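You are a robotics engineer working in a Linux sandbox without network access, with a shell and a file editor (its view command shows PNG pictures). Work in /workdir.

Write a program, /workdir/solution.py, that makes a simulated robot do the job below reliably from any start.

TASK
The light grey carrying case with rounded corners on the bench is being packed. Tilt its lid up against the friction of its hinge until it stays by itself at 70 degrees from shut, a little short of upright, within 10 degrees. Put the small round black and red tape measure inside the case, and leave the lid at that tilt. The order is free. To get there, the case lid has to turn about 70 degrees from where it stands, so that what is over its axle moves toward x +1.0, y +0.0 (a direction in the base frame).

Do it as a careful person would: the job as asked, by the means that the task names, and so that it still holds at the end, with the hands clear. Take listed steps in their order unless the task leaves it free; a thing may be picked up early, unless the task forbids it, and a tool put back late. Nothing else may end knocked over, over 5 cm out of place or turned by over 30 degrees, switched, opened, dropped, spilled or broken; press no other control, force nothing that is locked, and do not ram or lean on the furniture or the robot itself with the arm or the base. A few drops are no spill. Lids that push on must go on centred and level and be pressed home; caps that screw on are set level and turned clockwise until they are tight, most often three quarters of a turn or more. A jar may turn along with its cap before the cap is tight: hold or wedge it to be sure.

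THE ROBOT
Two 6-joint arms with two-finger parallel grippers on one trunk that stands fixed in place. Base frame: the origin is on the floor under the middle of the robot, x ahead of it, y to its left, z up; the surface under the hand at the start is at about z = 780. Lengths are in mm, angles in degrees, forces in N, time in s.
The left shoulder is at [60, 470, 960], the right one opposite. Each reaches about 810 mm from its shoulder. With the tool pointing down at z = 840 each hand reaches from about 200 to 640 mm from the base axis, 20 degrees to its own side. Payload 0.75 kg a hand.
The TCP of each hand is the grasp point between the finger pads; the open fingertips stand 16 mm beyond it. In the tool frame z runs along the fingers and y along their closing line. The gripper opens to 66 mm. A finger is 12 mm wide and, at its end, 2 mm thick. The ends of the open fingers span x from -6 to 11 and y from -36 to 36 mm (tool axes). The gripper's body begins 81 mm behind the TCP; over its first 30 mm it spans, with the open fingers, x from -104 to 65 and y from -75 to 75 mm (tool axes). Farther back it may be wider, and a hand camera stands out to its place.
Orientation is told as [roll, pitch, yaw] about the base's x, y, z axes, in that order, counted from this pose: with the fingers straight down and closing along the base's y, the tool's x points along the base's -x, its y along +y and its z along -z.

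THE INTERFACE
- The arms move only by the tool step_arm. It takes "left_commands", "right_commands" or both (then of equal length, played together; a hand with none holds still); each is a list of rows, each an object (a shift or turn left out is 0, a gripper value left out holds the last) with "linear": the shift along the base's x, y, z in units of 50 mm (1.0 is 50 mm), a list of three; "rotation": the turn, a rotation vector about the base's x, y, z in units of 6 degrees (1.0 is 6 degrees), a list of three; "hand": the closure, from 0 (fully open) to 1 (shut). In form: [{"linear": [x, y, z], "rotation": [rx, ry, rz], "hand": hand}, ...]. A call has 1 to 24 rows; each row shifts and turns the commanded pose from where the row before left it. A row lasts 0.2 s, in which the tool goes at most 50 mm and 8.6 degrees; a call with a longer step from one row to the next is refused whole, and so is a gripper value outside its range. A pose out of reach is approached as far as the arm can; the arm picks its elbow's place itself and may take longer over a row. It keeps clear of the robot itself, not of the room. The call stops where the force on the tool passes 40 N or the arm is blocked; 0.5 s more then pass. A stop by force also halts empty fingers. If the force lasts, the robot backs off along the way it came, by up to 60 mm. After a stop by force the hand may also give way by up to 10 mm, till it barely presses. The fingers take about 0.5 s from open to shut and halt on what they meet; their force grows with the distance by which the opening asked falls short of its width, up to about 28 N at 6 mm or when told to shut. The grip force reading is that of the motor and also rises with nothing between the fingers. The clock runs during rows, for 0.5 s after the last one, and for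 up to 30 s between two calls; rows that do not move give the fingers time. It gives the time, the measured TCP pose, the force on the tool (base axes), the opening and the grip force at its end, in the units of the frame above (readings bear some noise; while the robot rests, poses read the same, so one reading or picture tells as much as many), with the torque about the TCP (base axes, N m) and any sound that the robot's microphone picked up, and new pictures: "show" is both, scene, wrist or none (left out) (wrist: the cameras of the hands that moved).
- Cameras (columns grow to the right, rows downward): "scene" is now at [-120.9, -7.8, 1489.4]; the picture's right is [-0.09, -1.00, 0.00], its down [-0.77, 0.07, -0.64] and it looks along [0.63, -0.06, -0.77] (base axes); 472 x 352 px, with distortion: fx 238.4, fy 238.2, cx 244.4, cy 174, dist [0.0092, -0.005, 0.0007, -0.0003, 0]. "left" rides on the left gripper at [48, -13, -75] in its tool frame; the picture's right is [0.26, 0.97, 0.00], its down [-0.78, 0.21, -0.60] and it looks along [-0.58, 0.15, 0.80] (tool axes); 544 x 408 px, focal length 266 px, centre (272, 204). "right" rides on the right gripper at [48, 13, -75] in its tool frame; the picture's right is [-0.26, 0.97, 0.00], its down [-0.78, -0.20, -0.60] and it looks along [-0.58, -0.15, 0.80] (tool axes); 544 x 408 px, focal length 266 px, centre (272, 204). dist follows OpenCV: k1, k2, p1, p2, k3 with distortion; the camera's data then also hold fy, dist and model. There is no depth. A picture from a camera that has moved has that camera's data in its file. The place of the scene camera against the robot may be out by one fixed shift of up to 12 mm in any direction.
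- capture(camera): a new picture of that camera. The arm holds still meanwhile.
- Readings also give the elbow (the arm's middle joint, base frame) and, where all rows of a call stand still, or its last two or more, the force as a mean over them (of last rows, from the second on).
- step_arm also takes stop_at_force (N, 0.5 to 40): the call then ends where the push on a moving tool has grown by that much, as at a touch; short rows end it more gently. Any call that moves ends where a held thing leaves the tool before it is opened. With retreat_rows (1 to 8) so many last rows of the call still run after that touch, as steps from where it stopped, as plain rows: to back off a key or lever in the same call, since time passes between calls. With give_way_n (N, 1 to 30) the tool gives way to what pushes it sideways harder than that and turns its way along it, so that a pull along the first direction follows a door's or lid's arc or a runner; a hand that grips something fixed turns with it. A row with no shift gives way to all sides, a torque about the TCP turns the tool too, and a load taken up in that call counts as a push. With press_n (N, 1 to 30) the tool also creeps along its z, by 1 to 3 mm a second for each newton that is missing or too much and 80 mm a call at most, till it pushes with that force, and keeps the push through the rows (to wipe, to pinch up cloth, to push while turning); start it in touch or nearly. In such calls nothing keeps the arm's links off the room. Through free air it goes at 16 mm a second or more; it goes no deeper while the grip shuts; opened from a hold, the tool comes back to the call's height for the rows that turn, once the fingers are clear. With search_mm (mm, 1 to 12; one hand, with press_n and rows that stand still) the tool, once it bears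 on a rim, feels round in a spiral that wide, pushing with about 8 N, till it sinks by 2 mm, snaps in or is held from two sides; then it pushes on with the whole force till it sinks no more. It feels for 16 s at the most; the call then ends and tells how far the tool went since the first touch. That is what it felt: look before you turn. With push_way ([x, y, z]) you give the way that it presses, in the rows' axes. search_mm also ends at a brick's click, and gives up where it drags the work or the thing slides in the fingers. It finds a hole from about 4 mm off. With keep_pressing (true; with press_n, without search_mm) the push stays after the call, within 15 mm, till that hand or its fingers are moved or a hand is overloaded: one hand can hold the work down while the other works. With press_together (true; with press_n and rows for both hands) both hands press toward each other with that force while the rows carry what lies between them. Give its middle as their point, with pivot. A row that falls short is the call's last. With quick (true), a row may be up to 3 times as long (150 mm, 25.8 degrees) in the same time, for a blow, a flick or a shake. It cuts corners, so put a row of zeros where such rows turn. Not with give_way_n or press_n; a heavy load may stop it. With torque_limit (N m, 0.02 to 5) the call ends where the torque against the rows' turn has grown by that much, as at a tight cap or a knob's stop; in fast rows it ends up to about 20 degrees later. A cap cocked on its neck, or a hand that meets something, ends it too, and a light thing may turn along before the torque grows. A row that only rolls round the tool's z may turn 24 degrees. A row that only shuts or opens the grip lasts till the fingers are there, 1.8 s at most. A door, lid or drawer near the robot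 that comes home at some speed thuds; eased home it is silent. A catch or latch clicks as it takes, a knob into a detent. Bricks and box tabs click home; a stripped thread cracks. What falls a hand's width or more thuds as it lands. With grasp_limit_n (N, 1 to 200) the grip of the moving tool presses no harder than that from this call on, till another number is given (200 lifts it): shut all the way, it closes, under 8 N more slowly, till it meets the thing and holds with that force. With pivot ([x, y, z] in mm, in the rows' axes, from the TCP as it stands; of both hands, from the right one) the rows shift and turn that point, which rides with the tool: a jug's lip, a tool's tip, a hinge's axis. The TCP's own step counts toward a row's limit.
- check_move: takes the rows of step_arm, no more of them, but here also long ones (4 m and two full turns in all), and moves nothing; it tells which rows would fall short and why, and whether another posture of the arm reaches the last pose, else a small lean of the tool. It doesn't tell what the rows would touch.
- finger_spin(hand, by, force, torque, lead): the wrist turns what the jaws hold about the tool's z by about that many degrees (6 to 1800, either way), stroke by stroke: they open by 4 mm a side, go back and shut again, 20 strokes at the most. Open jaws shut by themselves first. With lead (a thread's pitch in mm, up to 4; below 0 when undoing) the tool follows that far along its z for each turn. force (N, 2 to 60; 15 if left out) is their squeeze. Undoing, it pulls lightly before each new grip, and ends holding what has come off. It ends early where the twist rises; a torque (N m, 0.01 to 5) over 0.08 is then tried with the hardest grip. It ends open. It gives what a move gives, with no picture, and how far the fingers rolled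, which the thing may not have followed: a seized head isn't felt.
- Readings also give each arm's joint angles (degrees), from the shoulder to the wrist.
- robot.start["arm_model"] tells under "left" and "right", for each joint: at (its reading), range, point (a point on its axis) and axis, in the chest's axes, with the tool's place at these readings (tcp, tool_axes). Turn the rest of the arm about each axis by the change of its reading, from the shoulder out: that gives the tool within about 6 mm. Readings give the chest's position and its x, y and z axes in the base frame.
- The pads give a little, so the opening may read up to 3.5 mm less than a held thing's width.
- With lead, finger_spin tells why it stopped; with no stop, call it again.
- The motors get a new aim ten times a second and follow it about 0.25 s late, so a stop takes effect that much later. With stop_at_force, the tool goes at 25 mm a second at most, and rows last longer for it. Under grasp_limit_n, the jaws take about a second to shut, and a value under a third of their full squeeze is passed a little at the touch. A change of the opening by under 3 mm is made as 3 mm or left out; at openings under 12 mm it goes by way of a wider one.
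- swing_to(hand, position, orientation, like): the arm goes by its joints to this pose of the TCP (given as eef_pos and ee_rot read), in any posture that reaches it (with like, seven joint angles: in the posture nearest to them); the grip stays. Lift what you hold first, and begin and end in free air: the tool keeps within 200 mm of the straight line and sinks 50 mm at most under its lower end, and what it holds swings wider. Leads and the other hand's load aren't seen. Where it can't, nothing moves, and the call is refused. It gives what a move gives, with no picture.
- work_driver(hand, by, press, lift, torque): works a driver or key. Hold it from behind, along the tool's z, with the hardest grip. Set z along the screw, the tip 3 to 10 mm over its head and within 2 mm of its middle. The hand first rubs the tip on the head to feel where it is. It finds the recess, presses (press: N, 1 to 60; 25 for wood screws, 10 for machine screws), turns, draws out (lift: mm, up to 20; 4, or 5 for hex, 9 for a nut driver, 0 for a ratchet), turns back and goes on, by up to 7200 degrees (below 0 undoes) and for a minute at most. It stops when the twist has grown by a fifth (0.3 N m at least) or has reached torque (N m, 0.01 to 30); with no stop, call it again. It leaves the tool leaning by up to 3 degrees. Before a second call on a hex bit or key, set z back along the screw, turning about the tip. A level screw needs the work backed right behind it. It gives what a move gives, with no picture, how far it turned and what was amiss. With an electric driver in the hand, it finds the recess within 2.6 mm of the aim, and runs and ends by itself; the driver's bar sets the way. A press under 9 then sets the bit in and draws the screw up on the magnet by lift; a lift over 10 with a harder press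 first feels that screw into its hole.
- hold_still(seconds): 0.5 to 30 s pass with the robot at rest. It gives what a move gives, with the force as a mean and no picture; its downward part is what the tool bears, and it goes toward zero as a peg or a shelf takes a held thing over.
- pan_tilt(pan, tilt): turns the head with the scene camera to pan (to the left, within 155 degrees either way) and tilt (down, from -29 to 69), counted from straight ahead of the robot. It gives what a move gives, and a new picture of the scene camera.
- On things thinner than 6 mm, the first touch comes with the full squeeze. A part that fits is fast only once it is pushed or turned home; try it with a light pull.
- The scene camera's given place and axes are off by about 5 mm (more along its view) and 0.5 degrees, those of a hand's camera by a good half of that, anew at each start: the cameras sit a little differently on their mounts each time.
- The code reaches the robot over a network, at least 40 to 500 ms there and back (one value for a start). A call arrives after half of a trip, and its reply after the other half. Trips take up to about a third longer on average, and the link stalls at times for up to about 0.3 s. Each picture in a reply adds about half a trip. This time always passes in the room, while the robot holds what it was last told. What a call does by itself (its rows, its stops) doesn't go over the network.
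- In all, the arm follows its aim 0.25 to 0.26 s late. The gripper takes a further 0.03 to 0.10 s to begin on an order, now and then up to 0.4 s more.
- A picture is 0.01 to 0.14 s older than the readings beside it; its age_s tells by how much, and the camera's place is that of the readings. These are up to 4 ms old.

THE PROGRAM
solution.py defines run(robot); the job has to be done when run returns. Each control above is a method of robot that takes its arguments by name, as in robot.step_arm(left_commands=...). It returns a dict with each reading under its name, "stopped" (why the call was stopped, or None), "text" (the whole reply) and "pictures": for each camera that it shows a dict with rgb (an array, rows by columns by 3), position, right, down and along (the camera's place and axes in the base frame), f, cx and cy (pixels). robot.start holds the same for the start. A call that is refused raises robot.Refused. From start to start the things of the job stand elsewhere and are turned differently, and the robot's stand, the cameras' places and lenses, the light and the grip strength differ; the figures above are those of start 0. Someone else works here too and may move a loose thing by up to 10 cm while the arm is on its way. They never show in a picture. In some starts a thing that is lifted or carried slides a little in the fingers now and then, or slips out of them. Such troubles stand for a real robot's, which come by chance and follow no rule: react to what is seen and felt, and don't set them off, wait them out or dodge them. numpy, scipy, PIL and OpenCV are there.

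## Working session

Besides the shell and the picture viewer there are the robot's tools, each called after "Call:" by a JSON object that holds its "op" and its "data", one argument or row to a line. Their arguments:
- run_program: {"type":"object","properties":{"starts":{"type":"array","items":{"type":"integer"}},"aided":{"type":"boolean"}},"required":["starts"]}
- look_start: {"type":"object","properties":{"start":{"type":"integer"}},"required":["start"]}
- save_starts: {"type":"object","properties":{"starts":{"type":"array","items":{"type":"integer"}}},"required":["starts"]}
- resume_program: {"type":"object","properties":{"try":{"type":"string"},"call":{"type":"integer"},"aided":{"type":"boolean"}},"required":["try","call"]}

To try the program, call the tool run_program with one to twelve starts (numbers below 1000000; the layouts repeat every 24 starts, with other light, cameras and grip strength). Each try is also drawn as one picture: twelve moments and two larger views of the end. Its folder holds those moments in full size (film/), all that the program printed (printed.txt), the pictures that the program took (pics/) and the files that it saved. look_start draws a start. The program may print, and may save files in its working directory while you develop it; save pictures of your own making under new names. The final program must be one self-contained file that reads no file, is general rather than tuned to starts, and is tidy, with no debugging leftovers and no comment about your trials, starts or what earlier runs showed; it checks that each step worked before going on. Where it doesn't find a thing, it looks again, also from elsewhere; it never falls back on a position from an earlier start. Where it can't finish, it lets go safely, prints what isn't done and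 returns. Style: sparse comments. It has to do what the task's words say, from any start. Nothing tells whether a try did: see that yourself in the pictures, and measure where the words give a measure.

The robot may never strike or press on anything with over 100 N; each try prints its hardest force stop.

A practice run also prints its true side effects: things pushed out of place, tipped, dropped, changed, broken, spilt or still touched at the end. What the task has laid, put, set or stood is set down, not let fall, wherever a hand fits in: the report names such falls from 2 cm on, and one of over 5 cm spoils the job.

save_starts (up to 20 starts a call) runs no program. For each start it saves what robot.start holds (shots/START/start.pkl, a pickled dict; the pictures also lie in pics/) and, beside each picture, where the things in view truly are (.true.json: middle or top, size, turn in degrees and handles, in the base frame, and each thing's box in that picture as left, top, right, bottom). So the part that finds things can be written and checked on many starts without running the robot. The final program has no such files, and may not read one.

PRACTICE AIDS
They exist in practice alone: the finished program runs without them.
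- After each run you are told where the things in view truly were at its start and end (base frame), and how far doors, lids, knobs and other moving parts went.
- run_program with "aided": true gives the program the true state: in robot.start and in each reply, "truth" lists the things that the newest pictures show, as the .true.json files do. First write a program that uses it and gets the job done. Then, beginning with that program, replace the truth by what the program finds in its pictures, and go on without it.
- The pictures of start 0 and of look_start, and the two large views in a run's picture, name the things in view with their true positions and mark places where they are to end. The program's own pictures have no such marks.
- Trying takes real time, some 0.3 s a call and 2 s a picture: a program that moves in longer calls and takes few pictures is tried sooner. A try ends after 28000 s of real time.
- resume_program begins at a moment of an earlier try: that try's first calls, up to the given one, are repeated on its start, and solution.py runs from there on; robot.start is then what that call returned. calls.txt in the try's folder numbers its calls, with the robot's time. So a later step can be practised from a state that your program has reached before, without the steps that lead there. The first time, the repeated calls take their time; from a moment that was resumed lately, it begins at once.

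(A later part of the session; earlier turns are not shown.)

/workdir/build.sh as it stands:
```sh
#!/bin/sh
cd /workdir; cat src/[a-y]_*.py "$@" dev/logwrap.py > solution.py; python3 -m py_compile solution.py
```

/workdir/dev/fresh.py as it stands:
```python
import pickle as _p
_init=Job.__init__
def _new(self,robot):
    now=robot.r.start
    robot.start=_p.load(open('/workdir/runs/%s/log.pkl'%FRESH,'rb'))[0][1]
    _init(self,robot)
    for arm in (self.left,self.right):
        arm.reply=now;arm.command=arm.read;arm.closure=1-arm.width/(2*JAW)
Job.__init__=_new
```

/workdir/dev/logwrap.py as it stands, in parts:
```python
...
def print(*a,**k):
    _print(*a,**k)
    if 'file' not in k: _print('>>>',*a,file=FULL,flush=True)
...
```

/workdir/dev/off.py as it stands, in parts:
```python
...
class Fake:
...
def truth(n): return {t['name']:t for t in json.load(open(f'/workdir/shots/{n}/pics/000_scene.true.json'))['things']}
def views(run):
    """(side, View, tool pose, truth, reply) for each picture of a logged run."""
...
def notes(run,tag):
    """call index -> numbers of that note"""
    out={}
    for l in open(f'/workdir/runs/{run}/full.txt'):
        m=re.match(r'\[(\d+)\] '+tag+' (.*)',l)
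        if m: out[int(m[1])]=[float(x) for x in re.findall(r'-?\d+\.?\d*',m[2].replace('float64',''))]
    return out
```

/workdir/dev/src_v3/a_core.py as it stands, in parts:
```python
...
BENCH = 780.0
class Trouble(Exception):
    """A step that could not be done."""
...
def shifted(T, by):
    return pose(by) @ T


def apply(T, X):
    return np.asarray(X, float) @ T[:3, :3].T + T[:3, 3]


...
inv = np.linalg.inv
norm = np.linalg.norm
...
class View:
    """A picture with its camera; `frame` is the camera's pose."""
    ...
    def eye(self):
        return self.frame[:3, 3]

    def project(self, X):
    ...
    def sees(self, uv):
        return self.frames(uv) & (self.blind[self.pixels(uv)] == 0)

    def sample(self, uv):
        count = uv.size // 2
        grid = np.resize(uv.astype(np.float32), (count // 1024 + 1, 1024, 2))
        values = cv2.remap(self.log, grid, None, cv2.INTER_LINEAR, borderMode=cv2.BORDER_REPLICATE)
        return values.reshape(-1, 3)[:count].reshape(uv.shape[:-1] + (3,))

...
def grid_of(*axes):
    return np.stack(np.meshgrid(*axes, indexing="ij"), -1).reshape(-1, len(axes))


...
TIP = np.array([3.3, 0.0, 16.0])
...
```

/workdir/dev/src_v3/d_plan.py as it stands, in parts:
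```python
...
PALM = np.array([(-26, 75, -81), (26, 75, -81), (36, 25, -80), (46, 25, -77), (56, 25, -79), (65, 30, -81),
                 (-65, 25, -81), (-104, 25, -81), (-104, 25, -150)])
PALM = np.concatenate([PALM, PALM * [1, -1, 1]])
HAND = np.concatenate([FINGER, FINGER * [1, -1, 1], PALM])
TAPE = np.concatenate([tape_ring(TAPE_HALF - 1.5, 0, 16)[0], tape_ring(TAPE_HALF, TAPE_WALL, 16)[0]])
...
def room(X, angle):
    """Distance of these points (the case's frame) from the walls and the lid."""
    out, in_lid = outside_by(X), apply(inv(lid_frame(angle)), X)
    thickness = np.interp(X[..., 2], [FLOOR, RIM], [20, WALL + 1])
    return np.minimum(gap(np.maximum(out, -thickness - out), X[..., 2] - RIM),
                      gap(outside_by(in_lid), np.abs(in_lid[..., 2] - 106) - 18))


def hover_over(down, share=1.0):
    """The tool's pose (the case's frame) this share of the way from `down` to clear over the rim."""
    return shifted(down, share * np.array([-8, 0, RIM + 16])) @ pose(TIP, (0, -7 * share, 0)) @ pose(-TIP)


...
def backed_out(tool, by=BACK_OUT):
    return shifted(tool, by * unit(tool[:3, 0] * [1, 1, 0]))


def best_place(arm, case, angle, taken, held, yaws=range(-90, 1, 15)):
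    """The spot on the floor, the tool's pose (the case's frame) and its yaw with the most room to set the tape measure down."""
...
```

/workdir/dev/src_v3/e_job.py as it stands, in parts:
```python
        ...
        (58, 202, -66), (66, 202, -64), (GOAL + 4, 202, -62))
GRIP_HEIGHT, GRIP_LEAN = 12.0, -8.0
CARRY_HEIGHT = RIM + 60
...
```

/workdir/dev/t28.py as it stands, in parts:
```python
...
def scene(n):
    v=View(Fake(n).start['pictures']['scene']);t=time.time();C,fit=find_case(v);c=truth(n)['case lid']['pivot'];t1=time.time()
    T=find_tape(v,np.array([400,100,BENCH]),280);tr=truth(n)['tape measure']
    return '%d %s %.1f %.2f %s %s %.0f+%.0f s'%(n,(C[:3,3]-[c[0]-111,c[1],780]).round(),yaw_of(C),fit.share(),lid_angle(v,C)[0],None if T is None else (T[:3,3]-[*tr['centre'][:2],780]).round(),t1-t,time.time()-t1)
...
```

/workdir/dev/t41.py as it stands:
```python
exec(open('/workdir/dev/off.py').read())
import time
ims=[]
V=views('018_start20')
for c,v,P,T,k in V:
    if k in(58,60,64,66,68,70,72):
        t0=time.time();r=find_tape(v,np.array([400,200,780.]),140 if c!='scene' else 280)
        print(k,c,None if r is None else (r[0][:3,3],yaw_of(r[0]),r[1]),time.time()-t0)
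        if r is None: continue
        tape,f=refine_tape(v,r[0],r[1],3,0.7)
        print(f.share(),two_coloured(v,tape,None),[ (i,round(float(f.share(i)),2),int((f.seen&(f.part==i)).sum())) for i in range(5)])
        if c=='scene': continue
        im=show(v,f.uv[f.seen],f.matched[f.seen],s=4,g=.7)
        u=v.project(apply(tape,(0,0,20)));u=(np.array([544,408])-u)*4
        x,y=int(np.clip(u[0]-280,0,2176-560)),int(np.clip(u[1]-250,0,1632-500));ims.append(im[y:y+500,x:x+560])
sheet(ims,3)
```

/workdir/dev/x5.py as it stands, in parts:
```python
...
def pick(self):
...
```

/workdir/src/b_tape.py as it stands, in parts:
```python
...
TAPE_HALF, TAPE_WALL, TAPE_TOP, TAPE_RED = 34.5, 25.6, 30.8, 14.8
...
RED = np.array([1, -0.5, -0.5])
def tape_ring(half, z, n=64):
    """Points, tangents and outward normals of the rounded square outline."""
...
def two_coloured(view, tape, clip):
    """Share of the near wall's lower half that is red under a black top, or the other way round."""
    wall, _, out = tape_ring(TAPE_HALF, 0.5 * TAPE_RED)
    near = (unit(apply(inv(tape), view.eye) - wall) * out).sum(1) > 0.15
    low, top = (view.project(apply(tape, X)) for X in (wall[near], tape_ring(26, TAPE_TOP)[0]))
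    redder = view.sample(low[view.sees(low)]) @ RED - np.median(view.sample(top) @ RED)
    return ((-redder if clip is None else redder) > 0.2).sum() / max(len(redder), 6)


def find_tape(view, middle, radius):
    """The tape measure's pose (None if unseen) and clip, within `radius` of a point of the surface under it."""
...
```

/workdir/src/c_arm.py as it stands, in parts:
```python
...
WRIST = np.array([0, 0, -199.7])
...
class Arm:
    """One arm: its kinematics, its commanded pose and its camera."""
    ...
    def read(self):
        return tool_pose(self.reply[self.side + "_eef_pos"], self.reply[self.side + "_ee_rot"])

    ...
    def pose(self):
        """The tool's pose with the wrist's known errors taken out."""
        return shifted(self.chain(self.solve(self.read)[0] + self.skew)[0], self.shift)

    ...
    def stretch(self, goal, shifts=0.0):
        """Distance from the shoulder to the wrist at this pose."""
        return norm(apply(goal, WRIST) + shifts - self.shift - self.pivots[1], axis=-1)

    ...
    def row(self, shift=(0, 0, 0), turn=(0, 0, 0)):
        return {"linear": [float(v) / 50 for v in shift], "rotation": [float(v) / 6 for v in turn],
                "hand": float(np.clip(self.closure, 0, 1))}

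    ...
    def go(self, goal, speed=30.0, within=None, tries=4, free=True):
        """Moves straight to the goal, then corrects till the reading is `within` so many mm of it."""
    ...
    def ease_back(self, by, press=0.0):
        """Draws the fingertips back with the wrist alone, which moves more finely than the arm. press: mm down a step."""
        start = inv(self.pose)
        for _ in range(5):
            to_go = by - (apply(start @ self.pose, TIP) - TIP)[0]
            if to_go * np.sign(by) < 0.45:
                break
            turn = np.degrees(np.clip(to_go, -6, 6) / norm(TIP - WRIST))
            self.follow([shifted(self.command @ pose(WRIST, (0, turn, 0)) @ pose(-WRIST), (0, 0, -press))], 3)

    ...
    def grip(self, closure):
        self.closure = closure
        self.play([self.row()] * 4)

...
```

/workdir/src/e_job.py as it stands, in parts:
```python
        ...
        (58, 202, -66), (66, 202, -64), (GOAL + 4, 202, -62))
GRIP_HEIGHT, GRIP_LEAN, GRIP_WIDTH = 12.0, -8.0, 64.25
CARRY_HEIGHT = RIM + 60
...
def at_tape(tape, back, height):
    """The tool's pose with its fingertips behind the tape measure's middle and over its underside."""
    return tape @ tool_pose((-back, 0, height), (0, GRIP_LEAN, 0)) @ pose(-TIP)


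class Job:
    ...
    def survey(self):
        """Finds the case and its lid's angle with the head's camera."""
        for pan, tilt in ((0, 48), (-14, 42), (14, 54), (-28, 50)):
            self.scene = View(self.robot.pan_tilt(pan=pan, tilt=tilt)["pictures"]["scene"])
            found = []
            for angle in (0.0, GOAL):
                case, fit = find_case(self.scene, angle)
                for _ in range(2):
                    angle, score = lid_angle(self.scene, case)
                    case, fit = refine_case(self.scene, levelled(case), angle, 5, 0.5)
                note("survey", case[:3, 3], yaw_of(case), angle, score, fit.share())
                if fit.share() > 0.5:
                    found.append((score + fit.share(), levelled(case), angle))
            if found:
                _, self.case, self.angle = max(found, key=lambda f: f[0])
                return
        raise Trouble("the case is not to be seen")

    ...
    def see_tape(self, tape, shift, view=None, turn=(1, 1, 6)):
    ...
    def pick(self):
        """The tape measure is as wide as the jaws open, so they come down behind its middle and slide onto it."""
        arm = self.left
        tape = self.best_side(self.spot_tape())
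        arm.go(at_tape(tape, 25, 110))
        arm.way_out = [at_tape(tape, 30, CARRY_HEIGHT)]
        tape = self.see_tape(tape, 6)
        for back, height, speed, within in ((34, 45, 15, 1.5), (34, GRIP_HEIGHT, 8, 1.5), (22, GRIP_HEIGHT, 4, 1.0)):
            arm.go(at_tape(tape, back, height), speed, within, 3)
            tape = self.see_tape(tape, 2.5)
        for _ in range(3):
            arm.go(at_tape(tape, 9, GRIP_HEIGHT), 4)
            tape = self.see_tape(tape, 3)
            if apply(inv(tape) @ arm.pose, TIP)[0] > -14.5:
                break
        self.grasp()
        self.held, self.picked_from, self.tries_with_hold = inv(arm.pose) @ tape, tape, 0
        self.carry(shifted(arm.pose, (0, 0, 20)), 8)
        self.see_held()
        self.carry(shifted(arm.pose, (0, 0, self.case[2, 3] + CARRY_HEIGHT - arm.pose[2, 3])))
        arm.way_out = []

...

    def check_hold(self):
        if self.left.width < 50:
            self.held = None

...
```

Call:
{"op": "resume_program", "data": {
  "try": "018_start20",
  "call": 37,
  "aided": true
}}

```text
start 20: the program ran to its end; ended at 317 s after 155 calls; force stops 0; side effects: none; picture: runs/023_start20/film.png
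truly, at the start (base frame, mm): case lid middle [492.0, -40.0, 894.0], turned to -0.0 degrees (shut 0.0, open 105.0); tape measure middle [343.0, 195.0, 795.0], turned 17.0 degrees; regulator lead middle [370.0, 458.0, 782.0]; receiver module middle [370.0, 418.0, 784.0], turned 120.0 degrees; receiver lead middle [364.0, 352.0, 782.0]; voltage regulator middle [447.0, 426.0, 784.0], turned 160.0 degrees; antistatic bag middle [460.0, 547.0, 788.0], turned 180.0 degrees; three-way socket wrench middle [439.0, 366.0, 788.0], turned 112.0 degrees; antistatic bag middle [431.0, 590.0, 786.0], turned 180.0 degrees; silver hex driver middle [462.0, 285.0, 790.0], turned -14.0 degrees
truly, at the end (base frame, mm): case lid middle [597.0, -39.0, 982.0], turned to 71.0 degrees (shut 0.0, open 105.0); tape measure middle [370.0, 153.0, 795.0], turned 11.0 degrees; grey carrying case top [498.0, -38.0, 786.0], turned -1.0 degrees; battery strap middle [341.0, 250.0, 781.0], its own corners [[387.0, 239.0, 782.0], [304.0, 276.0, 781.0], [296.0, 263.0, 779.0], [379.0, 225.0, 781.0]], 100% lying open; silver hex driver middle [462.0, 285.0, 790.0], turned -14.0 degrees; rubber bung middle [479.0, 232.0, 784.0], turned -180.0 degrees; short ruler middle [503.0, 184.0, 781.0], turned -166.0 degrees; receiver lead middle [364.0, 352.0, 782.0]; three-way socket wrench middle [439.0, 366.0, 788.0], turned 112.0 degrees; brushless motor middle [528.0, 22.0, 803.0], turned 95.0 degrees; receiver module middle [370.0, 418.0, 784.0], turned 120.0 degrees; grey carrying case middle [488.0, -37.0, 824.0], turned -1.0 degrees; voltage regulator middle [447.0, 426.0, 784.0], turned 160.0 degrees; brushless motor middle [498.0, -48.0, 803.0], turned 55.0 degrees; regulator lead middle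 [370.0, 458.0, 782.0]; brushless motor middle [467.0, -117.0, 803.0], turned 15.0 degrees
truly, parts that move: case lid turns from 0 (shut) to 105 (open) degrees: -0 at the start, -0 to 71 on the way, 71 at the end
0 12 [-12.6  -0.4  11.7] [-0.4  0.2  2.4] 65.2
-20 12 [-11.4   0.3  11.6] [  0.1  -0.3 -20.2] 65.2
-45 12 [-11.4   0.3  11.4] [  0.    0.1 -44.5] 65.0
-70 12 [-10.6  -0.2  11.1] [  0.2  -0.3 -68.5] 65.2
-90 12 [-10.4  -0.4  11.3] [  0.    0.1 -90.4] 65.2
-110 12 [-11.2  -0.2  12.8] [  -0.2   -0.5 -110.2] 65.0
-135 12 [-11.1   0.1  11.9] [   0.3   -0.1 -136.9] 65.0
-90 20 [-10.6  -0.2  18.3] [ -0.   -0.2 -90.3] 65.2
-90 5 [-10.5  -0.5   3.8] [ -0.3  -0.3 -90. ] 65.2
```

```bash
cd /workdir; cat > dev/x6.py <<'E'
FRESH='018_start20'
SET=[(0,200),(0,21),(0,200),(0,21),(0,200),(0,21),(0,200),(0,21)]
CUR=[None]
def grasp(self):
    arm=self.left
    for _ in range(1):
        arm.go(arm.pose@pose((-5,0,0.7)),4)
    arm.closure=1
    arm.reply=self.robot.step_arm(left_commands=[arm.row()]*8,grasp_limit_n=CUR[0][1])
    base=arm.pose;out=[(arm.width,arm.reply['left_grip_force'])];t0=arm.reply['time']
    try:
        arm.go(shifted(base,(0,0,20)),8)
        for k in range(14):
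            arm.go(shifted(base,(-20*(k%2),60*(k%2),45 if k%2 else 25)),12)
            if abs(arm.width-out[-1][0])>0.4: out.append((arm.width,k))
        arm.go(shifted(base,(0,0,15)),10);arm.go(base,5)
    except Trouble as t:
        out.append(('lost',k,TRUTH['tape measure']['centre'],TRUTH['tape measure']['tilt']))
    print(CUR[0],out)
    arm.grip(0);arm.ease_back(6);arm.go(shifted(backed_out(arm.pose),(0,0,60)),8)
    raise Trouble('next')
Job.grasp=grasp
def advance(self):
    if not SET: raise SystemExit
    CUR[0]=SET.pop(0)
    if self.case is None: self.survey()
    self.scene = View(self.robot.pan_tilt(pan=0, tilt=48)["pictures"]["scene"])
    self.pick()
Job.advance=advance
E
./build.sh dev/x6.py dev/fresh.py; sed -n '31,38p' runs/018_start20/calls.txt
```

```text
31 65.2 s pan_tilt
32 77.6 s step_arm
33 77.8 s capture
34 83.2 s step_arm
35 83.4 s capture
36 89.6 s step_arm
37 89.8 s capture
38 94.8 s step_arm
```

Call:
{"op": "resume_program", "data": {
  "try": "018_start20",
  "call": 30,
  "aided": true
}}

```text
start 20: the program ran to its end; ended at 551 s after 255 calls; force stops 0; side effects: none; picture: runs/024_start20/film.png
truly, at the start (base frame, mm): case lid middle [492.0, -40.0, 894.0], turned to -0.0 degrees (shut 0.0, open 105.0); tape measure middle [343.0, 195.0, 795.0], turned 17.0 degrees; regulator lead middle [370.0, 458.0, 782.0]; receiver module middle [370.0, 418.0, 784.0], turned 120.0 degrees; receiver lead middle [364.0, 352.0, 782.0]; voltage regulator middle [447.0, 426.0, 784.0], turned 160.0 degrees; antistatic bag middle [460.0, 547.0, 788.0], turned 180.0 degrees; three-way socket wrench middle [439.0, 366.0, 788.0], turned 112.0 degrees; antistatic bag middle [431.0, 590.0, 786.0], turned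 180.0 degrees; silver hex driver middle [462.0, 285.0, 790.0], turned -14.0 degrees
truly, at the end (base frame, mm): case lid middle [597.0, -39.0, 982.0], turned to 71.0 degrees (shut 0.0, open 105.0); tape measure middle [440.0, 219.0, 795.0], turned -2.0 degrees; grey carrying case top [498.0, -38.0, 786.0], turned -1.0 degrees; receiver module middle [370.0, 418.0, 784.0], turned 120.0 degrees; receiver lead middle [364.0, 352.0, 782.0]; regulator lead middle [370.0, 458.0, 782.0]; three-way socket wrench middle [439.0, 366.0, 788.0], turned 112.0 degrees; silver hex driver middle [462.0, 285.0, 790.0], turned -14.0 degrees; voltage regulator middle [447.0, 426.0, 784.0], turned 160.0 degrees; battery strap middle [340.0, 251.0, 781.0], its own corners [[386.0, 239.0, 781.0], [304.0, 278.0, 781.0], [295.0, 264.0, 779.0], [377.0, 226.0, 781.0]], 100% lying open; antistatic bag middle [460.0, 547.0, 788.0], turned 180.0 degrees; antistatic bag middle [431.0, 590.0, 786.0], turned 180.0 degrees; rubber bung middle [479.0, 232.0, 784.0], turned -180.0 degrees
truly, parts that move: case lid turns from 0 (shut) to 105 (open) degrees: -0 at the start, -0 to 71 on the way, 71 at the end
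Trouble: the tape measure is not to be seen
(0, 21) [(65.3, 17.4), ('lost', 0, [370.0, 204.0, 796.0], 1)]
Trouble: next
(0, 200) [(65.2, 30.9), (64.6, 1), (63.2, 5)]
Trouble: next
(0, 21) [(65.3, 17.1), ('lost', 1, [373.0, 236.0, 796.0], 1)]
Trouble: next
(0, 200) [(64.8, 32.2), (62.6, 7)]
Trouble: next
(0, 21) [(65.3, 17.7), (62.5, 8), (61.6, 12)]
Trouble: next
(0, 200) [(65.2, 32.6), (62.3, 3)]
Trouble: next
(0, 21) [(65.3, 17.2), ('lost', 0, [440.0, 219.0, 795.0], 0)]
Trouble: next
```

```bash
cd /workdir; cat dev/t31.py; for r in runs/017_* runs/018_*; do echo -n "$r "; grep -h " place " $r/full.txt | tr '\n' ' '; grep -h -m1 "TRUE grey" $r/full.txt | cut -c30-60; done
```

```text
exec(open('/workdir/dev/off.py').read())
import time
arm=Arm(Fake(0),'left')
cells=grid_of(np.arange(-90,91,3.),np.arange(-138,139,3.))
taken=np.concatenate([cells[norm(cells-m,axis=1)<17] for m in((0,-10),(31,60),(-32,-79))])
for c in((498,-38),(498,-88),(503,-92),(549,-37),(555,-40)):
  for w,e in((64.4,14.3),(63.6,16),(60.7,19.6)):
    arm.reply={**arm.reply,'left_width':w};held=inv(at_tape(np.eye(4),e,11.3))
    case=pose((*c,780),(0,0,-1));t=time.time()
    spot,down,yaw=best_place(arm,case,70,taken,held)
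    X=np.r_[apply(down@held,TAPE),apply(down,HAND),apply(backed_out(down),HAND),apply(hover_over(down),PALM)]
    r=room(X,70)
    print(c,w,spot,Rotation.from_matrix(down[:3,:3]@np.diag([-1,1,-1])).as_euler('xyz',degrees=True),round(arm.stretch(case@down)),round(arm.stretch(case@hover_over(down))),'room',r.min().round(1),X[r.argmin()],round(time.time()-t,1))
runs/017_start11 [57] place [-30.  66.   6.] [  0. -14.   0.] 590.22 e [533.0, -40.0, 824.0] 0.0 0 N
runs/017_start16 [59] place [-27.  63.   6.] [ -0. -24. -90.] 586.41 e [483.0, -90.0, 824.0] 0.0 0 N
runs/017_start17 [54] place [-33.  66.   6.] [ 0. -8.  0.] 577.62 e [483.0, -40.0, 824.0] 0.0 0 N
runs/017_start18 [83] place [-27.  60.   6.] [  0. -22. -90.] 577.1 e [483.0, -90.0, 824.0] 0.0 0 N
runs/017_start2 [62] place [-24.  66.   6.] [ -0. -24. -90.] 581.18 e [483.0, -90.0, 824.0] 0.0 0 N
runs/017_start4 [61] place [-33.  66.   6.] [ 0. -8.  0.] 582.02 e [483.0, -40.0, 824.0] 0.0 0 N
runs/018_start19 [91] place [-33.  63.   6.] [ 0. -8.  0.] 574.55 e [483.0, -40.0, 824.0] 0.0 0 N
runs/018_start20 e [483.0, -40.0, 824.0] 0.0 0 N
runs/018_start21 e [483.0, -40.0, 824.0] 0.0 0 N
runs/018_start22 [57] place [-30.  60.   6.] [ -6. -14.  -0.] 593.49 e [483.0, -90.0, 824.0] 0.0 0 N
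runs/018_start23 [60] place [-36.  63.   6.] [ 0. -6.  0.] 573.29 e [483.0, -40.0, 824.0] 0.0 0 N
runs/018_start24 [90] place [-27.  69.   6.] [  0. -20. -90.] 583.3 e [483.0, -90.0, 824.0] 0.0 0 N
runs/018_start25 [63] place [-30.  63.   6.] [ -5.6 -14.    0. ] 576.4 e [533.0, -40.0, 824.0] 0.0 0 N
runs/018_start26 [60] place [-30.  60.   6.] [ -6. -16.  -0.] 590.09 e [483.0, -90.0, 824.0] 0.0 0 N
```

```bash
cd /workdir; cat > dev/t31.py <<'E'
exec(open('/workdir/dev/off.py').read())
import time
cells=grid_of(np.arange(-90,91,3.),np.arange(-138,139,3.))
taken=np.concatenate([cells[norm(cells-m,axis=1)<17] for m in((0,-10),(31,60),(-32,-79))])
for n in range(0,40):
  f=Fake(n);arm=Arm(f,'left');T=truth(n)
  c=T['grey carrying case']['centre']
  out=[]
  for w,e in((65.3,11.5),(64.0,14.6)):
    arm.reply={**arm.reply,'left_width':w};held=inv(at_tape(np.eye(4),e,11.3))
    case=pose((c[0]+15,c[1]+2,780),(0,0,-1))
    try:
        spot,down,yaw=best_place(arm,case,70,taken,held)
        X=np.r_[apply(down@held,TAPE),apply(down,HAND),apply(backed_out(down),HAND),apply(hover_over(down),PALM)]
        out.append('%s %s st %d room %.1f'%(spot[:2],Rotation.from_matrix(down[:3,:3]@np.diag([-1,1,-1])).as_euler('xyz',degrees=True).round(),max(arm.stretch(case@down),arm.stretch(case@hover_over(down))),room(X,70).min()))
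    except Trouble: out.append('NONE')
  print(n,c[:2],arm.pivots[1].round(),' | '.join(out))
E
python3 dev/t31.py
```

```text
0 [483.0, -90.0] [ 60. 470. 960.] [-24.  75.] [  0. -20. -90.] st 579 room 6.3 | [-30.  63.] [ -5. -14.   0.] st 588 room 9.6Traceback (most recent call last):
  File "/workdir/dev/t31.py", line 7, in <module>
    c=T['grey carrying case']['centre']
      ~^^^^^^^^^^^^^^^^^^^^^^
KeyError: 'grey carrying case'
```

```bash
cd /workdir; sed -i "s/c=T\['grey carrying case'\]\['centre'\]/c=np.array(T['case lid']['centre'])-[9,0,0]/; s/range(0,40)/range(0,24)/" dev/t31.py; python3 dev/t31.py; python3 - <<'E'
import pickle
for n in range(0,40,3):
    s=pickle.load(open(f'/workdir/shots/{n}/start.pkl','rb'));print(n,s['chest position'],s['chest axes'][0])
E
```

```text
0 [483. -90.] [ 60. 470. 960.] [-24.  75.] [  0. -20. -90.] st 579 room 6.3 | [-30.  63.] [ -5. -14.   0.] st 588 room 9.6
1 [533. -40.] [ 60. 470. 960.] [-30.  69.] [  0. -16.   0.] st 588 room 9.8 | [-30.  63.] [ -5. -14.   0.] st 582 room 9.6
2 [483. -90.] [ 60. 470. 960.] [-24.  75.] [  0. -20. -90.] st 579 room 6.3 | [-30.  63.] [ -5. -14.   0.] st 588 room 9.6
3 [483. -90.] [ 60. 470. 960.] [-24.  75.] [  0. -20. -90.] st 580 room 6.3 | [-30.  63.] [ -5. -14.   0.] st 588 room 9.6
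4 [483. -40.] [ 60. 470. 960.] [-36.  66.] [ 0. -8.  0.] st 574 room 14.6 | [-33.  66.] [ 0. -8.  0.] st 574 room 14.6
5 [483. -90.] [ 60. 470. 960.] [-24.  75.] [  0. -20. -90.] st 579 room 6.3 | [-30.  63.] [ -5. -14.   0.] st 588 room 9.6
6 [483. -90.] [ 60. 470. 960.] [-24.  75.] [  0. -20. -90.] st 579 room 6.3 | [-30.  63.] [ -5. -14.   0.] st 588 room 9.6
7 [483. -40.] [ 60. 470. 960.] [-36.  66.] [ 0. -8.  0.] st 574 room 14.6 | [-33.  66.] [ 0. -8.  0.] st 574 room 14.6
8 [483. -90.] [ 60. 470. 960.] [-24.  75.] [  0. -20. -90.] st 580 room 6.3 | [-30.  63.] [ -5. -14.   0.] st 588 room 9.6
9 [483. -90.] [ 60. 470. 960.] [-24.  75.] [  0. -20. -90.] st 579 room 6.3 | [-30.  63.] [ -5. -14.   0.] st 588 room 9.6
10 [483. -90.] [ 60. 470. 960.] [-24.  75.] [  0. -20. -90.] st 579 room 6.3 | [-30.  63.] [ -5. -14.   0.] st 588 room 9.6
11 [533. -40.] [ 60. 470. 960.] [-30.  69.] [  0. -16.   0.] st 589 room 9.8 | [-30.  63.] [ -5. -14.   0.] st 582 room 9.6
12 [483. -90.] [ 60. 470. 960.] [-24.  75.] [  0. -20. -90.] st 579 room 6.3 | [-30.  63.] [ -5. -14.   0.] st 588 room 9.6
13 [483. -40.] [ 60. 470. 960.] [-36.  66.] [ 0. -8.  0.] st 574 room 14.6 | [-33.  66.] [ 0. -8.  0.] st 574 room 14.6
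14 [483. -40.] [ 60. 470. 960.] [-36.  66.] [ 0. -8.  0.] st 574 room 14.6 | [-33.  66.] [ 0. -8.  0.] st 574 room 14.6
15 [483. -90.] [ 60. 470. 960.] [-24.  75.] [  0. -20. -90.] st 580 room 6.3 | [-30.  63.] [ -5. -14.   0.] st 588 room 9.6
16 [483. -90.] [ 60. 470. 960.] [-24.  75.] [  0. -20. -90.] st 579 room 6.3 | [-30.  63.] [ -5. -14.   0.] st 588 room 9.6
17 [483. -40.] [ 60. 470. 960.] [-36.  66.] [ 0. -8.  0.] st 574 room 14.6 | [-33.  66.] [ 0. -8.  0.] st 574 room 14.6
18 [483. -90.] [ 60. 470. 960.] [-24.  75.] [  0. -20. -90.] st 579 room 6.3 | [-30.  63.] [ -5. -14.   0.] st 588 room 9.6
19 [483. -40.] [ 60. 470. 960.] [-36.  66.] [ 0. -8.  0.] st 574 room 14.6 | [-33.  66.] [ 0. -8.  0.] st 574 room 14.6
20 [483. -40.] [ 60. 470. 960.] [-36.  66.] [ 0. -8.  0.] st 574 room 14.6 | [-33.  66.] [ 0. -8.  0.] st 574 room 14.6
21 [483. -40.] [ 60. 470. 960.] [-36.  66.] [ 0. -8.  0.] st 574 room 14.6 | [-33.  66.] [ 0. -8.  0.] st 574 room 14.6
22 [483. -90.] [ 60. 470. 960.] [-24.  75.] [  0. -20. -90.] st 580 room 6.3 | [-30.  63.] [ -5. -14.   0.] st 588 room 9.6
23 [483. -40.] [ 60. 470. 960.] [-36.  66.] [ 0. -8.  0.] st 574 room 14.6 | [-33.  66.] [ 0. -8.  0.] st 574 room 14.6
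0 [-0.1, -0.2, 960.0] [1.0, -0.0004, 0.0]
3 [-0.0, -0.0, 960.0] [1.0, 0.0, 0.0]
6 [0.1, -0.0, 960.0] [1.0, -0.0004, 0.0]
9 [0.0, -0.1, 959.9] [1.0, -0.0004, 0.0]
12 [0.1, -0.1, 960.1] [1.0, 0.0, 0.0]
15 [-0.1, -0.0, 959.9] [1.0, -0.0004, 0.0]
18 [0.1, -0.1, 960.2] [1.0, -0.0004, 0.0]
21 [0.1, -0.2, 960.0] [1.0, 0.0, 0.0]
24 [-0.1, -0.0, 959.9] [1.0, -0.0004, 0.0]
27 [-0.0, 0.2, 960.1] [1.0, -0.0004, 0.0]
30 [-0.1, 0.0, 960.1] [1.0, -0.0004, 0.0]
33 [0.1, 0.2, 959.9] [1.0, -0.0004, 0.0]
36 [0.0, -0.0, 959.9] [1.0, 0.0, 0.0]
39 [0.1, -0.0, 960.1] [1.0, -0.0004, 0.0]
```

```bash
cd /workdir; python3 - <<'E'
p='src/e_job.py';s=open(p).read()
def rep(a,b):
    global s
    assert s.count(a)==1,(a,s.count(a))
    s=s.replace(a,b)
rep("GRIP_HEIGHT, GRIP_LEAN, GRIP_WIDTH = 12.0, -8.0, 64.25","GRIP_HEIGHT, GRIP_LEAN = 12.0, -8.0")
a=s.index("    def grasp(self):");b=s.index("    def check_hold(self):")
s=s[:a]+s[b:]
rep("""        for _ in range(3):
            arm.go(at_tape(tape, 9, GRIP_HEIGHT), 4)
            tape = self.see_tape(tape, 3)
            if apply(inv(tape) @ arm.pose, TIP)[0] > -14.5:
                break
        self.grasp()
""","""        for _ in range(2):
            arm.go(at_tape(tape, 8, GRIP_HEIGHT), 4)
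            tape = self.see_tape(tape, 3)
        arm.grip(1)
""")
open(p,'w').write(s)
p='src/c_arm.py';s=open(p).read()
rep("""            if to_go * np.sign(by) < 0.45:
                break
            turn = np.degrees(np.clip(to_go, -6, 6) / norm(TIP - WRIST))""","""            if to_go < 0.5:
                break
            turn = np.degrees(min(to_go, 6) / norm(TIP - WRIST))""")
open(p,'w').write(s)
E
cat > dev/t42.py <<'E'
exec(open('/workdir/dev/off.py').read())
import sys
for run in sys.argv[1:]:
    V=views(run);sp=notes(run,'spot');cs=notes(run,'case');ct=notes(run,'contents');out=[]
    first=min(sp);scene=[x for x in V if x[0]=='scene' and x[4]<first][-1]
    t,c=find_tape(scene[1],np.array([400,100,BENCH]),280)
    out.append('scene %s %s'%(None if t is None else (t[:2,3]-scene[3]['tape measure']['centre'][:2]).round(),c))
    for c,v,P,T,k in V:
        if k==first:
            t,c=find_tape(v,np.array(sp[k][:3]),140);out.append('spot %s %s'%(None if t is None else (t[:2,3]-T['tape measure']['centre'][:2]).round(),c))
        elif c=='left' and k in cs and (k<first or k==V[-1][4]):
            t,c=find_tape(v,np.array(cs[k][:3])+[0,0,6],130);out.append('case %s %s'%(None if t is None else (t[:2,3]-T['tape measure']['centre'][:2]).round(),c))
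    print(run,' | '.join(out),flush=True)
E
python3 dev/t42.py 017_start{11,16,17,18,2,4} 018_start19 > dev/o1.txt 2>&1 & python3 dev/t42.py 018_start{21,22,23,24,25,26}; wait; cat dev/o1.txt; ./build.sh
```

```text
018_start21 scene [0. 5.] 20.0 | case None None | case None None | spot [1. 6.] 20.0
018_start22 scene [-3.  8.] 20.0 | case None None | case None None | spot [-10.   7.] 20.0 | case [-13.   8.] 20.0
018_start23 scene [ 83. 168.] None | case None None | case None None | spot [ 2. -9.] 20.0 | case [ 14. -12.] 20.0
018_start24 scene [-8. -8.] 20.0 | case None None | case None None | spot [ 6. 10.] 20.0 | case [ 6. 10.] 20.0
018_start25 scene [-11.  -1.] 20.0 | case None None | case None None | spot [ -2. -10.] 20.0 | case [ -0. -13.] 20.0
018_start26 scene [6. 6.] 20.0 | case None None | case None None | spot [-6.  8.] 20.0 | case [-5. 12.] 20.0
017_start11 scene [-5. -2.] 20.0 | case None None | case None None | spot [-6. -7.] 20.0 | case [ -3. -11.] 20.0
017_start16 scene None None | case None None | case None None | spot [ 2. 20.] 20.0 | case [-0. 26.] 20.0
017_start17 scene [-8. -2.] 20.0 | case None None | case None None | spot [0. 5.] 20.0 | case [-1.  4.] 20.0
017_start18 scene [5. 0.] 20.0 | case None None | case None None | spot [-5. -6.] 20.0 | case [-5. -4.] 20.0
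017_start2 scene [-9.  4.] 20.0 | case None None | case None None | spot [-7. 10.] 20.0 | case [-6. 16.] 20.0
017_start4 scene [-1. -2.] 20.0 | case None None | case None None | spot [ 4. 11.] 20.0 | case [-1. 13.] 20.0
018_start19 scene [-11.  -5.] 20.0 | case None None | case None None | spot [-1. -0.] 20.0 | case [-1.  0.] 20.0
```

```bash
cd /workdir; python3 - <<'E'
p='src/b_tape.py';s=open(p).read()
def rep(a,b):
    global s
    assert s.count(a)==1,(a,s.count(a))
    s=s.replace(a,b)
rep("""    low, top = (view.project(apply(tape, X)) for X in (wall[near], tape_ring(26, TAPE_TOP)[0]))
    redder = view.sample(low[view.sees(low)]) @ RED - np.median(view.sample(top) @ RED)
    return ((-redder if clip is None else redder) > 0.2).sum() / max(len(redder), 6)
""","""    low, top = (view.project(apply(tape, X)) for X in (wall[near], tape_ring(24, TAPE_TOP)[0]))
    low, top = view.sample(low[view.sees(low)]) @ RED, view.sample(top) @ RED
    redder = np.quantile(top, 0.15) - low if clip is None else low - np.median(top)
    return (redder > 0.2).sum() / max(len(redder), 6)
""")
open(p,'w').write(s)
E
python3 dev/t42.py 018_start23 018_start22; sed -i 's/if r is None: continue/if r[0] is None: continue/; s/None if r is None else/None if r[0] is None else/' dev/t41.py; python3 dev/t41.py | cut -c1-100; ./build.sh
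```

```text
018_start23 scene [6. 6.] 20.0 | case None None | case None None | spot [ 2. -9.] 20.0 | case [ 14. -12.] 20.0
018_start22 scene [-3.  8.] 20.0 | case None None | case None None | spot [-10.   7.] 20.0 | case [-13.   8.] 20.0
58 scene (array([423.8, 233.6, 781.2]), np.float64(83.97087015838895), None) 2.032059907913208
0.7207207207207207 0.6296296296296297 [(0, 1.0, 18), (1, 1.0, 5), (2, 1.0, 24), (3, 0.38, 40), (4, 0
60 left None 1.6263442039489746
64 left (array([399.8, 221.7, 779.2]), np.float64(22.02865092212671), None) 1.9750781059265137
0.7864077669902912 1.0 [(0, 0.75, 36), (1, 0.0, 0), (2, 0.18, 11), (3, 0.96, 45), (4, 0.82, 11)]
66 left (array([395.6, 217.1, 781. ]), np.float64(20.937606203288503), None) 2.0351004600524902
0.7547169811320755 1.0 [(0, 0.82, 17), (1, 0.77, 13), (2, 0.63, 19), (3, 0.82, 38), (4, 0.68, 19)]
68 left (array([406.6, 223.6, 778.1]), np.float64(24.230543785284492), None) 1.7891111373901367
0.7272727272727273 1.0 [(0, 1.0, 17), (1, 0.8, 15), (2, 0.42, 19), (3, 0.88, 40), (4, 0.42, 19)]
70 left (array([398.9, 220.9, 784. ]), np.float64(107.2855095088633), None) 1.9840319156646729
0.7411764705882353 1.0 [(0, 0.73, 33), (1, 0.0, 0), (2, 0.0, 0), (3, 0.75, 52), (4, 0.0, 0)]
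72 left None 1.7162981033325195
```

Call:
{"op": "run_program", "data": {
  "starts": [20,21,4,3,18,24],
  "aided": true
}}

```text
start 20: the program ran to its end; ended at 173 s after 76 calls; force stops 0; side effects: none; picture: runs/025_start20/film.png
truly, at the start (base frame, mm): case lid middle [492.0, -40.0, 894.0], turned to -0.0 degrees (shut 0.0, open 105.0); tape measure middle [343.0, 195.0, 795.0], turned 17.0 degrees; regulator lead middle [370.0, 458.0, 782.0]; receiver module middle [370.0, 418.0, 784.0], turned 120.0 degrees; receiver lead middle [364.0, 352.0, 782.0]; voltage regulator middle [447.0, 426.0, 784.0], turned 160.0 degrees; antistatic bag middle [460.0, 547.0, 788.0], turned 180.0 degrees; three-way socket wrench middle [439.0, 366.0, 788.0], turned 112.0 degrees; antistatic bag middle [431.0, 590.0, 786.0], turned 180.0 degrees; silver hex driver middle [462.0, 285.0, 790.0], turned -14.0 degrees
truly, at the end (base frame, mm): case lid middle [596.0, -39.0, 982.0], turned to 71.1 degrees (shut 0.0, open 105.0); tape measure middle [465.0, 26.0, 801.0], turned -3.0 degrees; grey carrying case top [496.0, -38.0, 786.0], turned 0.0 degrees; receiver module middle [370.0, 418.0, 784.0], turned 120.0 degrees; receiver lead middle [364.0, 352.0, 782.0]; regulator lead middle [370.0, 458.0, 782.0]; three-way socket wrench middle [439.0, 366.0, 788.0], turned 112.0 degrees; silver hex driver middle [462.0, 285.0, 790.0], turned -14.0 degrees; voltage regulator middle [447.0, 426.0, 784.0], turned 160.0 degrees; battery strap middle [341.0, 251.0, 781.0], its own corners [[387.0, 239.0, 782.0], [304.0, 277.0, 781.0], [296.0, 264.0, 779.0], [378.0, 226.0, 781.0]], 100% lying open; antistatic bag middle [460.0, 547.0, 788.0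], turned 180.0 degrees; antistatic bag middle [431.0, 590.0, 786.0], turned 180.0 degrees; rubber bung middle [479.0, 232.0, 784.0], turned -180.0 degrees
truly, parts that move: case lid turns from 0 (shut) to 105 (open) degrees: -0 at the start, -0 to 71.2 on the way, 71.1 at the end
Done: the tape measure is in the case and the lid stands at 72 degrees.

start 21: the program ran to its end; ended at 166 s after 80 calls; force stops 0; side effects: none; picture: runs/025_start21/film.png
truly, at the start (base frame, mm): case lid middle [492.0, -40.0, 894.0], turned to -0.0 degrees (shut 0.0, open 105.0); tape measure middle [412.0, 174.0, 795.0], turned 40.0 degrees; battery strap middle [338.0, 246.0, 781.0], its own corners [[381.0, 227.0, 781.0], [306.0, 279.0, 781.0], [296.0, 267.0, 779.0], [371.0, 215.0, 781.0]], 100% lying open
truly, at the end (base frame, mm): case lid middle [599.0, -39.0, 982.0], turned to 71.7 degrees (shut 0.0, open 105.0); tape measure middle [466.0, 30.0, 801.0], turned 88.0 degrees; grey carrying case top [498.0, -37.0, 786.0], turned -1.0 degrees; receiver module middle [370.0, 418.0, 784.0], turned 120.0 degrees; receiver lead middle [364.0, 352.0, 782.0]; regulator lead middle [370.0, 458.0, 782.0]; three-way socket wrench middle [439.0, 366.0, 788.0], turned 112.0 degrees; silver hex driver middle [462.0, 285.0, 790.0], turned -14.0 degrees; voltage regulator middle [447.0, 426.0, 784.0], turned 160.0 degrees; battery strap middle [338.0, 246.0, 781.0], its own corners [[381.0, 227.0, 781.0], [306.0, 279.0, 781.0], [296.0, 267.0, 779.0], [371.0, 215.0, 781.0]], 100% lying open; antistatic bag middle [460.0, 547.0, 788.0], turned 180.0 degrees; antistatic bag middle [431.0, 590.0, 786.0], turned 180.0 degrees
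truly, parts that move: case lid turns from 0 (shut) to 105 (open) degrees: -0 at the start, -0 to 71.7 on the way, 71.7 at the end
Done: the tape measure is in the case and the lid stands at 72 degrees.

start 4: the program ran to its end; ended at 556 s after 199 calls; force stops 0; side effects: none; picture: runs/025_start4/film.png
truly, at the start (base frame, mm): case lid middle [492.0, -40.0, 894.0], turned to -0.0 degrees (shut 0.0, open 105.0); tape measure middle [359.0, 186.0, 796.0], turned 129.0 degrees; battery strap middle [338.0, 246.0, 781.0], its own corners [[381.0, 227.0, 781.0], [307.0, 279.0, 781.0], [296.0, 267.0, 779.0], [371.0, 215.0, 780.0]], 100% lying open; grey carrying case middle [483.0, -40.0, 824.0], turned 0.0 degrees
truly, at the end (base frame, mm): case lid middle [596.0, -39.0, 982.0], turned to 70.7 degrees (shut 0.0, open 105.0); tape measure middle [429.0, 115.0, 883.0], turned -169.0 degrees; grey carrying case top [497.0, -38.0, 786.0], turned -1.0 degrees; receiver module middle [371.0, 418.0, 784.0], turned 120.0 degrees; receiver lead middle [365.0, 352.0, 782.0]; regulator lead middle [370.0, 457.0, 782.0]; three-way socket wrench middle [439.0, 366.0, 788.0], turned 112.0 degrees; silver hex driver middle [462.0, 284.0, 790.0], turned -14.0 degrees; voltage regulator middle [447.0, 426.0, 784.0], turned 160.0 degrees; battery strap middle [338.0, 246.0, 781.0], its own corners [[382.0, 227.0, 781.0], [306.0, 279.0, 781.0], [296.0, 267.0, 779.0], [371.0, 215.0, 781.0]], 100% lying open; servo lead middle [474.0, 353.0, 782.0]; antistatic bag middle [460.0, 547.0, 788.0], turned 180.0 degrees; antistatic bag middle [431.0, 590.0, 786.0], turned 180.0 degrees
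truly, parts that move: case lid turns from 0 (shut) to 105 (open) degrees: -0 at the start, -0 to 70.7 on the way, 70.7 at the end
Trouble: the left arm: stopped in row 4 (left hand): the held thing left the tool; the commanded pose is now the measured one
Trouble: the tape measure is not to be seen
Trouble: the tape measure is not to be seen
Trouble: the tape measure is not to be seen
Trouble: the tape measure is not to be seen
Trouble: the tape measure is not to be seen
Trouble: the tape measure is not to be seen
Trouble: the tape measure is not to be seen
Not done: the tape measure was not seen in the case.

start 3: the program ran to its end; ended at 165 s after 78 calls; force stops 0; side effects: none; picture: runs/025_start3/film.png
truly, at the start (base frame, mm): case lid middle [492.0, -90.0, 894.0], turned to -0.0 degrees (shut 0.0, open 105.0); tape measure middle [345.0, 135.0, 795.0], turned -148.0 degrees; regulator lead middle [370.0, 408.0, 782.0]; receiver module middle [370.0, 368.0, 784.0], turned 120.0 degrees; antistatic bag middle [431.0, 540.0, 786.0], turned 180.0 degrees; antistatic bag middle [460.0, 497.0, 788.0], turned 180.0 degrees; voltage regulator middle [447.0, 376.0, 784.0], turned 160.0 degrees; grey carrying case middle [483.0, -90.0, 824.0], turned 0.0 degrees; receiver lead middle [364.0, 302.0, 782.0]
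truly, at the end (base frame, mm): case lid middle [597.0, -89.0, 982.0], turned to 71.2 degrees (shut 0.0, open 105.0); tape measure middle [476.0, -21.0, 801.0], turned 89.0 degrees; grey carrying case top [497.0, -88.0, 786.0], turned -1.0 degrees; receiver module middle [370.0, 368.0, 784.0], turned 120.0 degrees; regulator lead middle [370.0, 408.0, 782.0]; receiver lead middle [364.0, 302.0, 782.0]; voltage regulator middle [447.0, 376.0, 784.0], turned 160.0 degrees; three-way socket wrench middle [439.0, 316.0, 788.0], turned 112.0 degrees; antistatic bag middle [460.0, 497.0, 788.0], turned 180.0 degrees; silver hex driver middle [462.0, 235.0, 790.0], turned -14.0 degrees; antistatic bag middle [431.0, 540.0, 786.0], turned 180.0 degrees; battery strap middle [339.0, 198.0, 781.0], its own corners [[384.0, 183.0, 781.0], [304.0, 227.0, 781.0], [295.0, 215.0, 779.0], [374.0, 170.0, 781.0]], 100% lying open
truly, parts that move: case lid turns from 0 (shut) to 105 (open) degrees: -0 at the start, -0 to 71.2 on the way, 71.2 at the end
Done: the tape measure is in the case and the lid stands at 72 degrees.

start 18: the program ran to its end; ended at 156 s after 71 calls; force stops 0; side effects: none; picture: runs/025_start18/film.png
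truly, at the start (base frame, mm): case lid middle [492.0, -90.0, 894.0], turned to -0.0 degrees (shut 0.0, open 105.0); tape measure middle [420.0, 126.0, 796.0], turned -85.0 degrees; regulator lead middle [370.0, 407.0, 782.0]; receiver module middle [371.0, 368.0, 784.0], turned 120.0 degrees; antistatic bag middle [431.0, 540.0, 786.0], turned 180.0 degrees; antistatic bag middle [460.0, 497.0, 788.0], turned 180.0 degrees; grey carrying case middle [483.0, -90.0, 824.0], turned 0.0 degrees; voltage regulator middle [447.0, 376.0, 784.0], turned 160.0 degrees; receiver lead middle [365.0, 302.0, 782.0]
truly, at the end (base frame, mm): case lid middle [599.0, -89.0, 982.0], turned to 71.4 degrees (shut 0.0, open 105.0); tape measure middle [478.0, -20.0, 801.0], turned -97.0 degrees; grey carrying case top [499.0, -88.0, 786.0], turned -1.0 degrees; receiver module middle [371.0, 368.0, 784.0], turned 120.0 degrees; regulator lead middle [370.0, 407.0, 782.0]; receiver lead middle [365.0, 302.0, 782.0]; voltage regulator middle [447.0, 376.0, 784.0], turned 160.0 degrees; three-way socket wrench middle [439.0, 316.0, 788.0], turned 112.0 degrees; antistatic bag middle [460.0, 497.0, 788.0], turned 180.0 degrees; silver hex driver middle [462.0, 234.0, 790.0], turned -14.0 degrees; antistatic bag middle [431.0, 540.0, 786.0], turned 180.0 degrees; servo lead middle [473.0, 303.0, 782.0]; battery strap middle [338.0, 196.0, 781.0], its own corners [[381.0, 177.0, 781.0], [306.0, 229.0, 781.0], [296.0, 217.0, 779.0], [371.0, 165.0, 781.0]], 100% lying open
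truly, parts that move: case lid turns from 0 (shut) to 105 (open) degrees: -0 at the start, -0 to 71.5 on the way, 71.4 at the end
Done: the tape measure is in the case and the lid stands at 72 degrees.

start 24: the program ran to its end; ended at 189 s after 80 calls; force stops 0; side effects: none; picture: runs/025_start24/film.png
truly, at the start (base frame, mm): case lid middle [492.0, -90.0, 894.0], turned to -0.0 degrees (shut 0.0, open 105.0); tape measure middle [337.0, 144.0, 795.0], turned -155.0 degrees; regulator lead middle [370.0, 407.0, 782.0]; receiver module middle [371.0, 368.0, 784.0], turned 120.0 degrees; antistatic bag middle [431.0, 540.0, 786.0], turned 180.0 degrees; antistatic bag middle [460.0, 497.0, 788.0], turned 180.0 degrees; voltage regulator middle [447.0, 376.0, 784.0], turned 160.0 degrees; receiver lead middle [365.0, 302.0, 782.0]; grey carrying case middle [483.0, -90.0, 824.0], turned 0.0 degrees
truly, at the end (base frame, mm): case lid middle [596.0, -89.0, 982.0], turned to 70.3 degrees (shut 0.0, open 105.0); tape measure middle [473.0, -24.0, 801.0], turned 97.0 degrees; grey carrying case top [498.0, -88.0, 786.0], turned -1.0 degrees; receiver module middle [371.0, 368.0, 784.0], turned 120.0 degrees; regulator lead middle [370.0, 407.0, 782.0]; receiver lead middle [365.0, 302.0, 782.0]; voltage regulator middle [447.0, 376.0, 784.0], turned 160.0 degrees; three-way socket wrench middle [439.0, 316.0, 788.0], turned 112.0 degrees; antistatic bag middle [460.0, 497.0, 788.0], turned 180.0 degrees; silver hex driver middle [462.0, 234.0, 790.0], turned -14.0 degrees; antistatic bag middle [431.0, 540.0, 786.0], turned 180.0 degrees; battery strap middle [339.0, 198.0, 781.0], its own corners [[384.0, 182.0, 782.0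], [305.0, 228.0, 781.0], [296.0, 216.0, 779.0], [374.0, 169.0, 781.0]], 100% lying open
truly, parts that move: case lid turns from 0 (shut) to 105 (open) degrees: -0 at the start, -0 to 70.3 on the way, 70.3 at the end
Done: the tape measure is in the case and the lid stands at 71 degrees.
```

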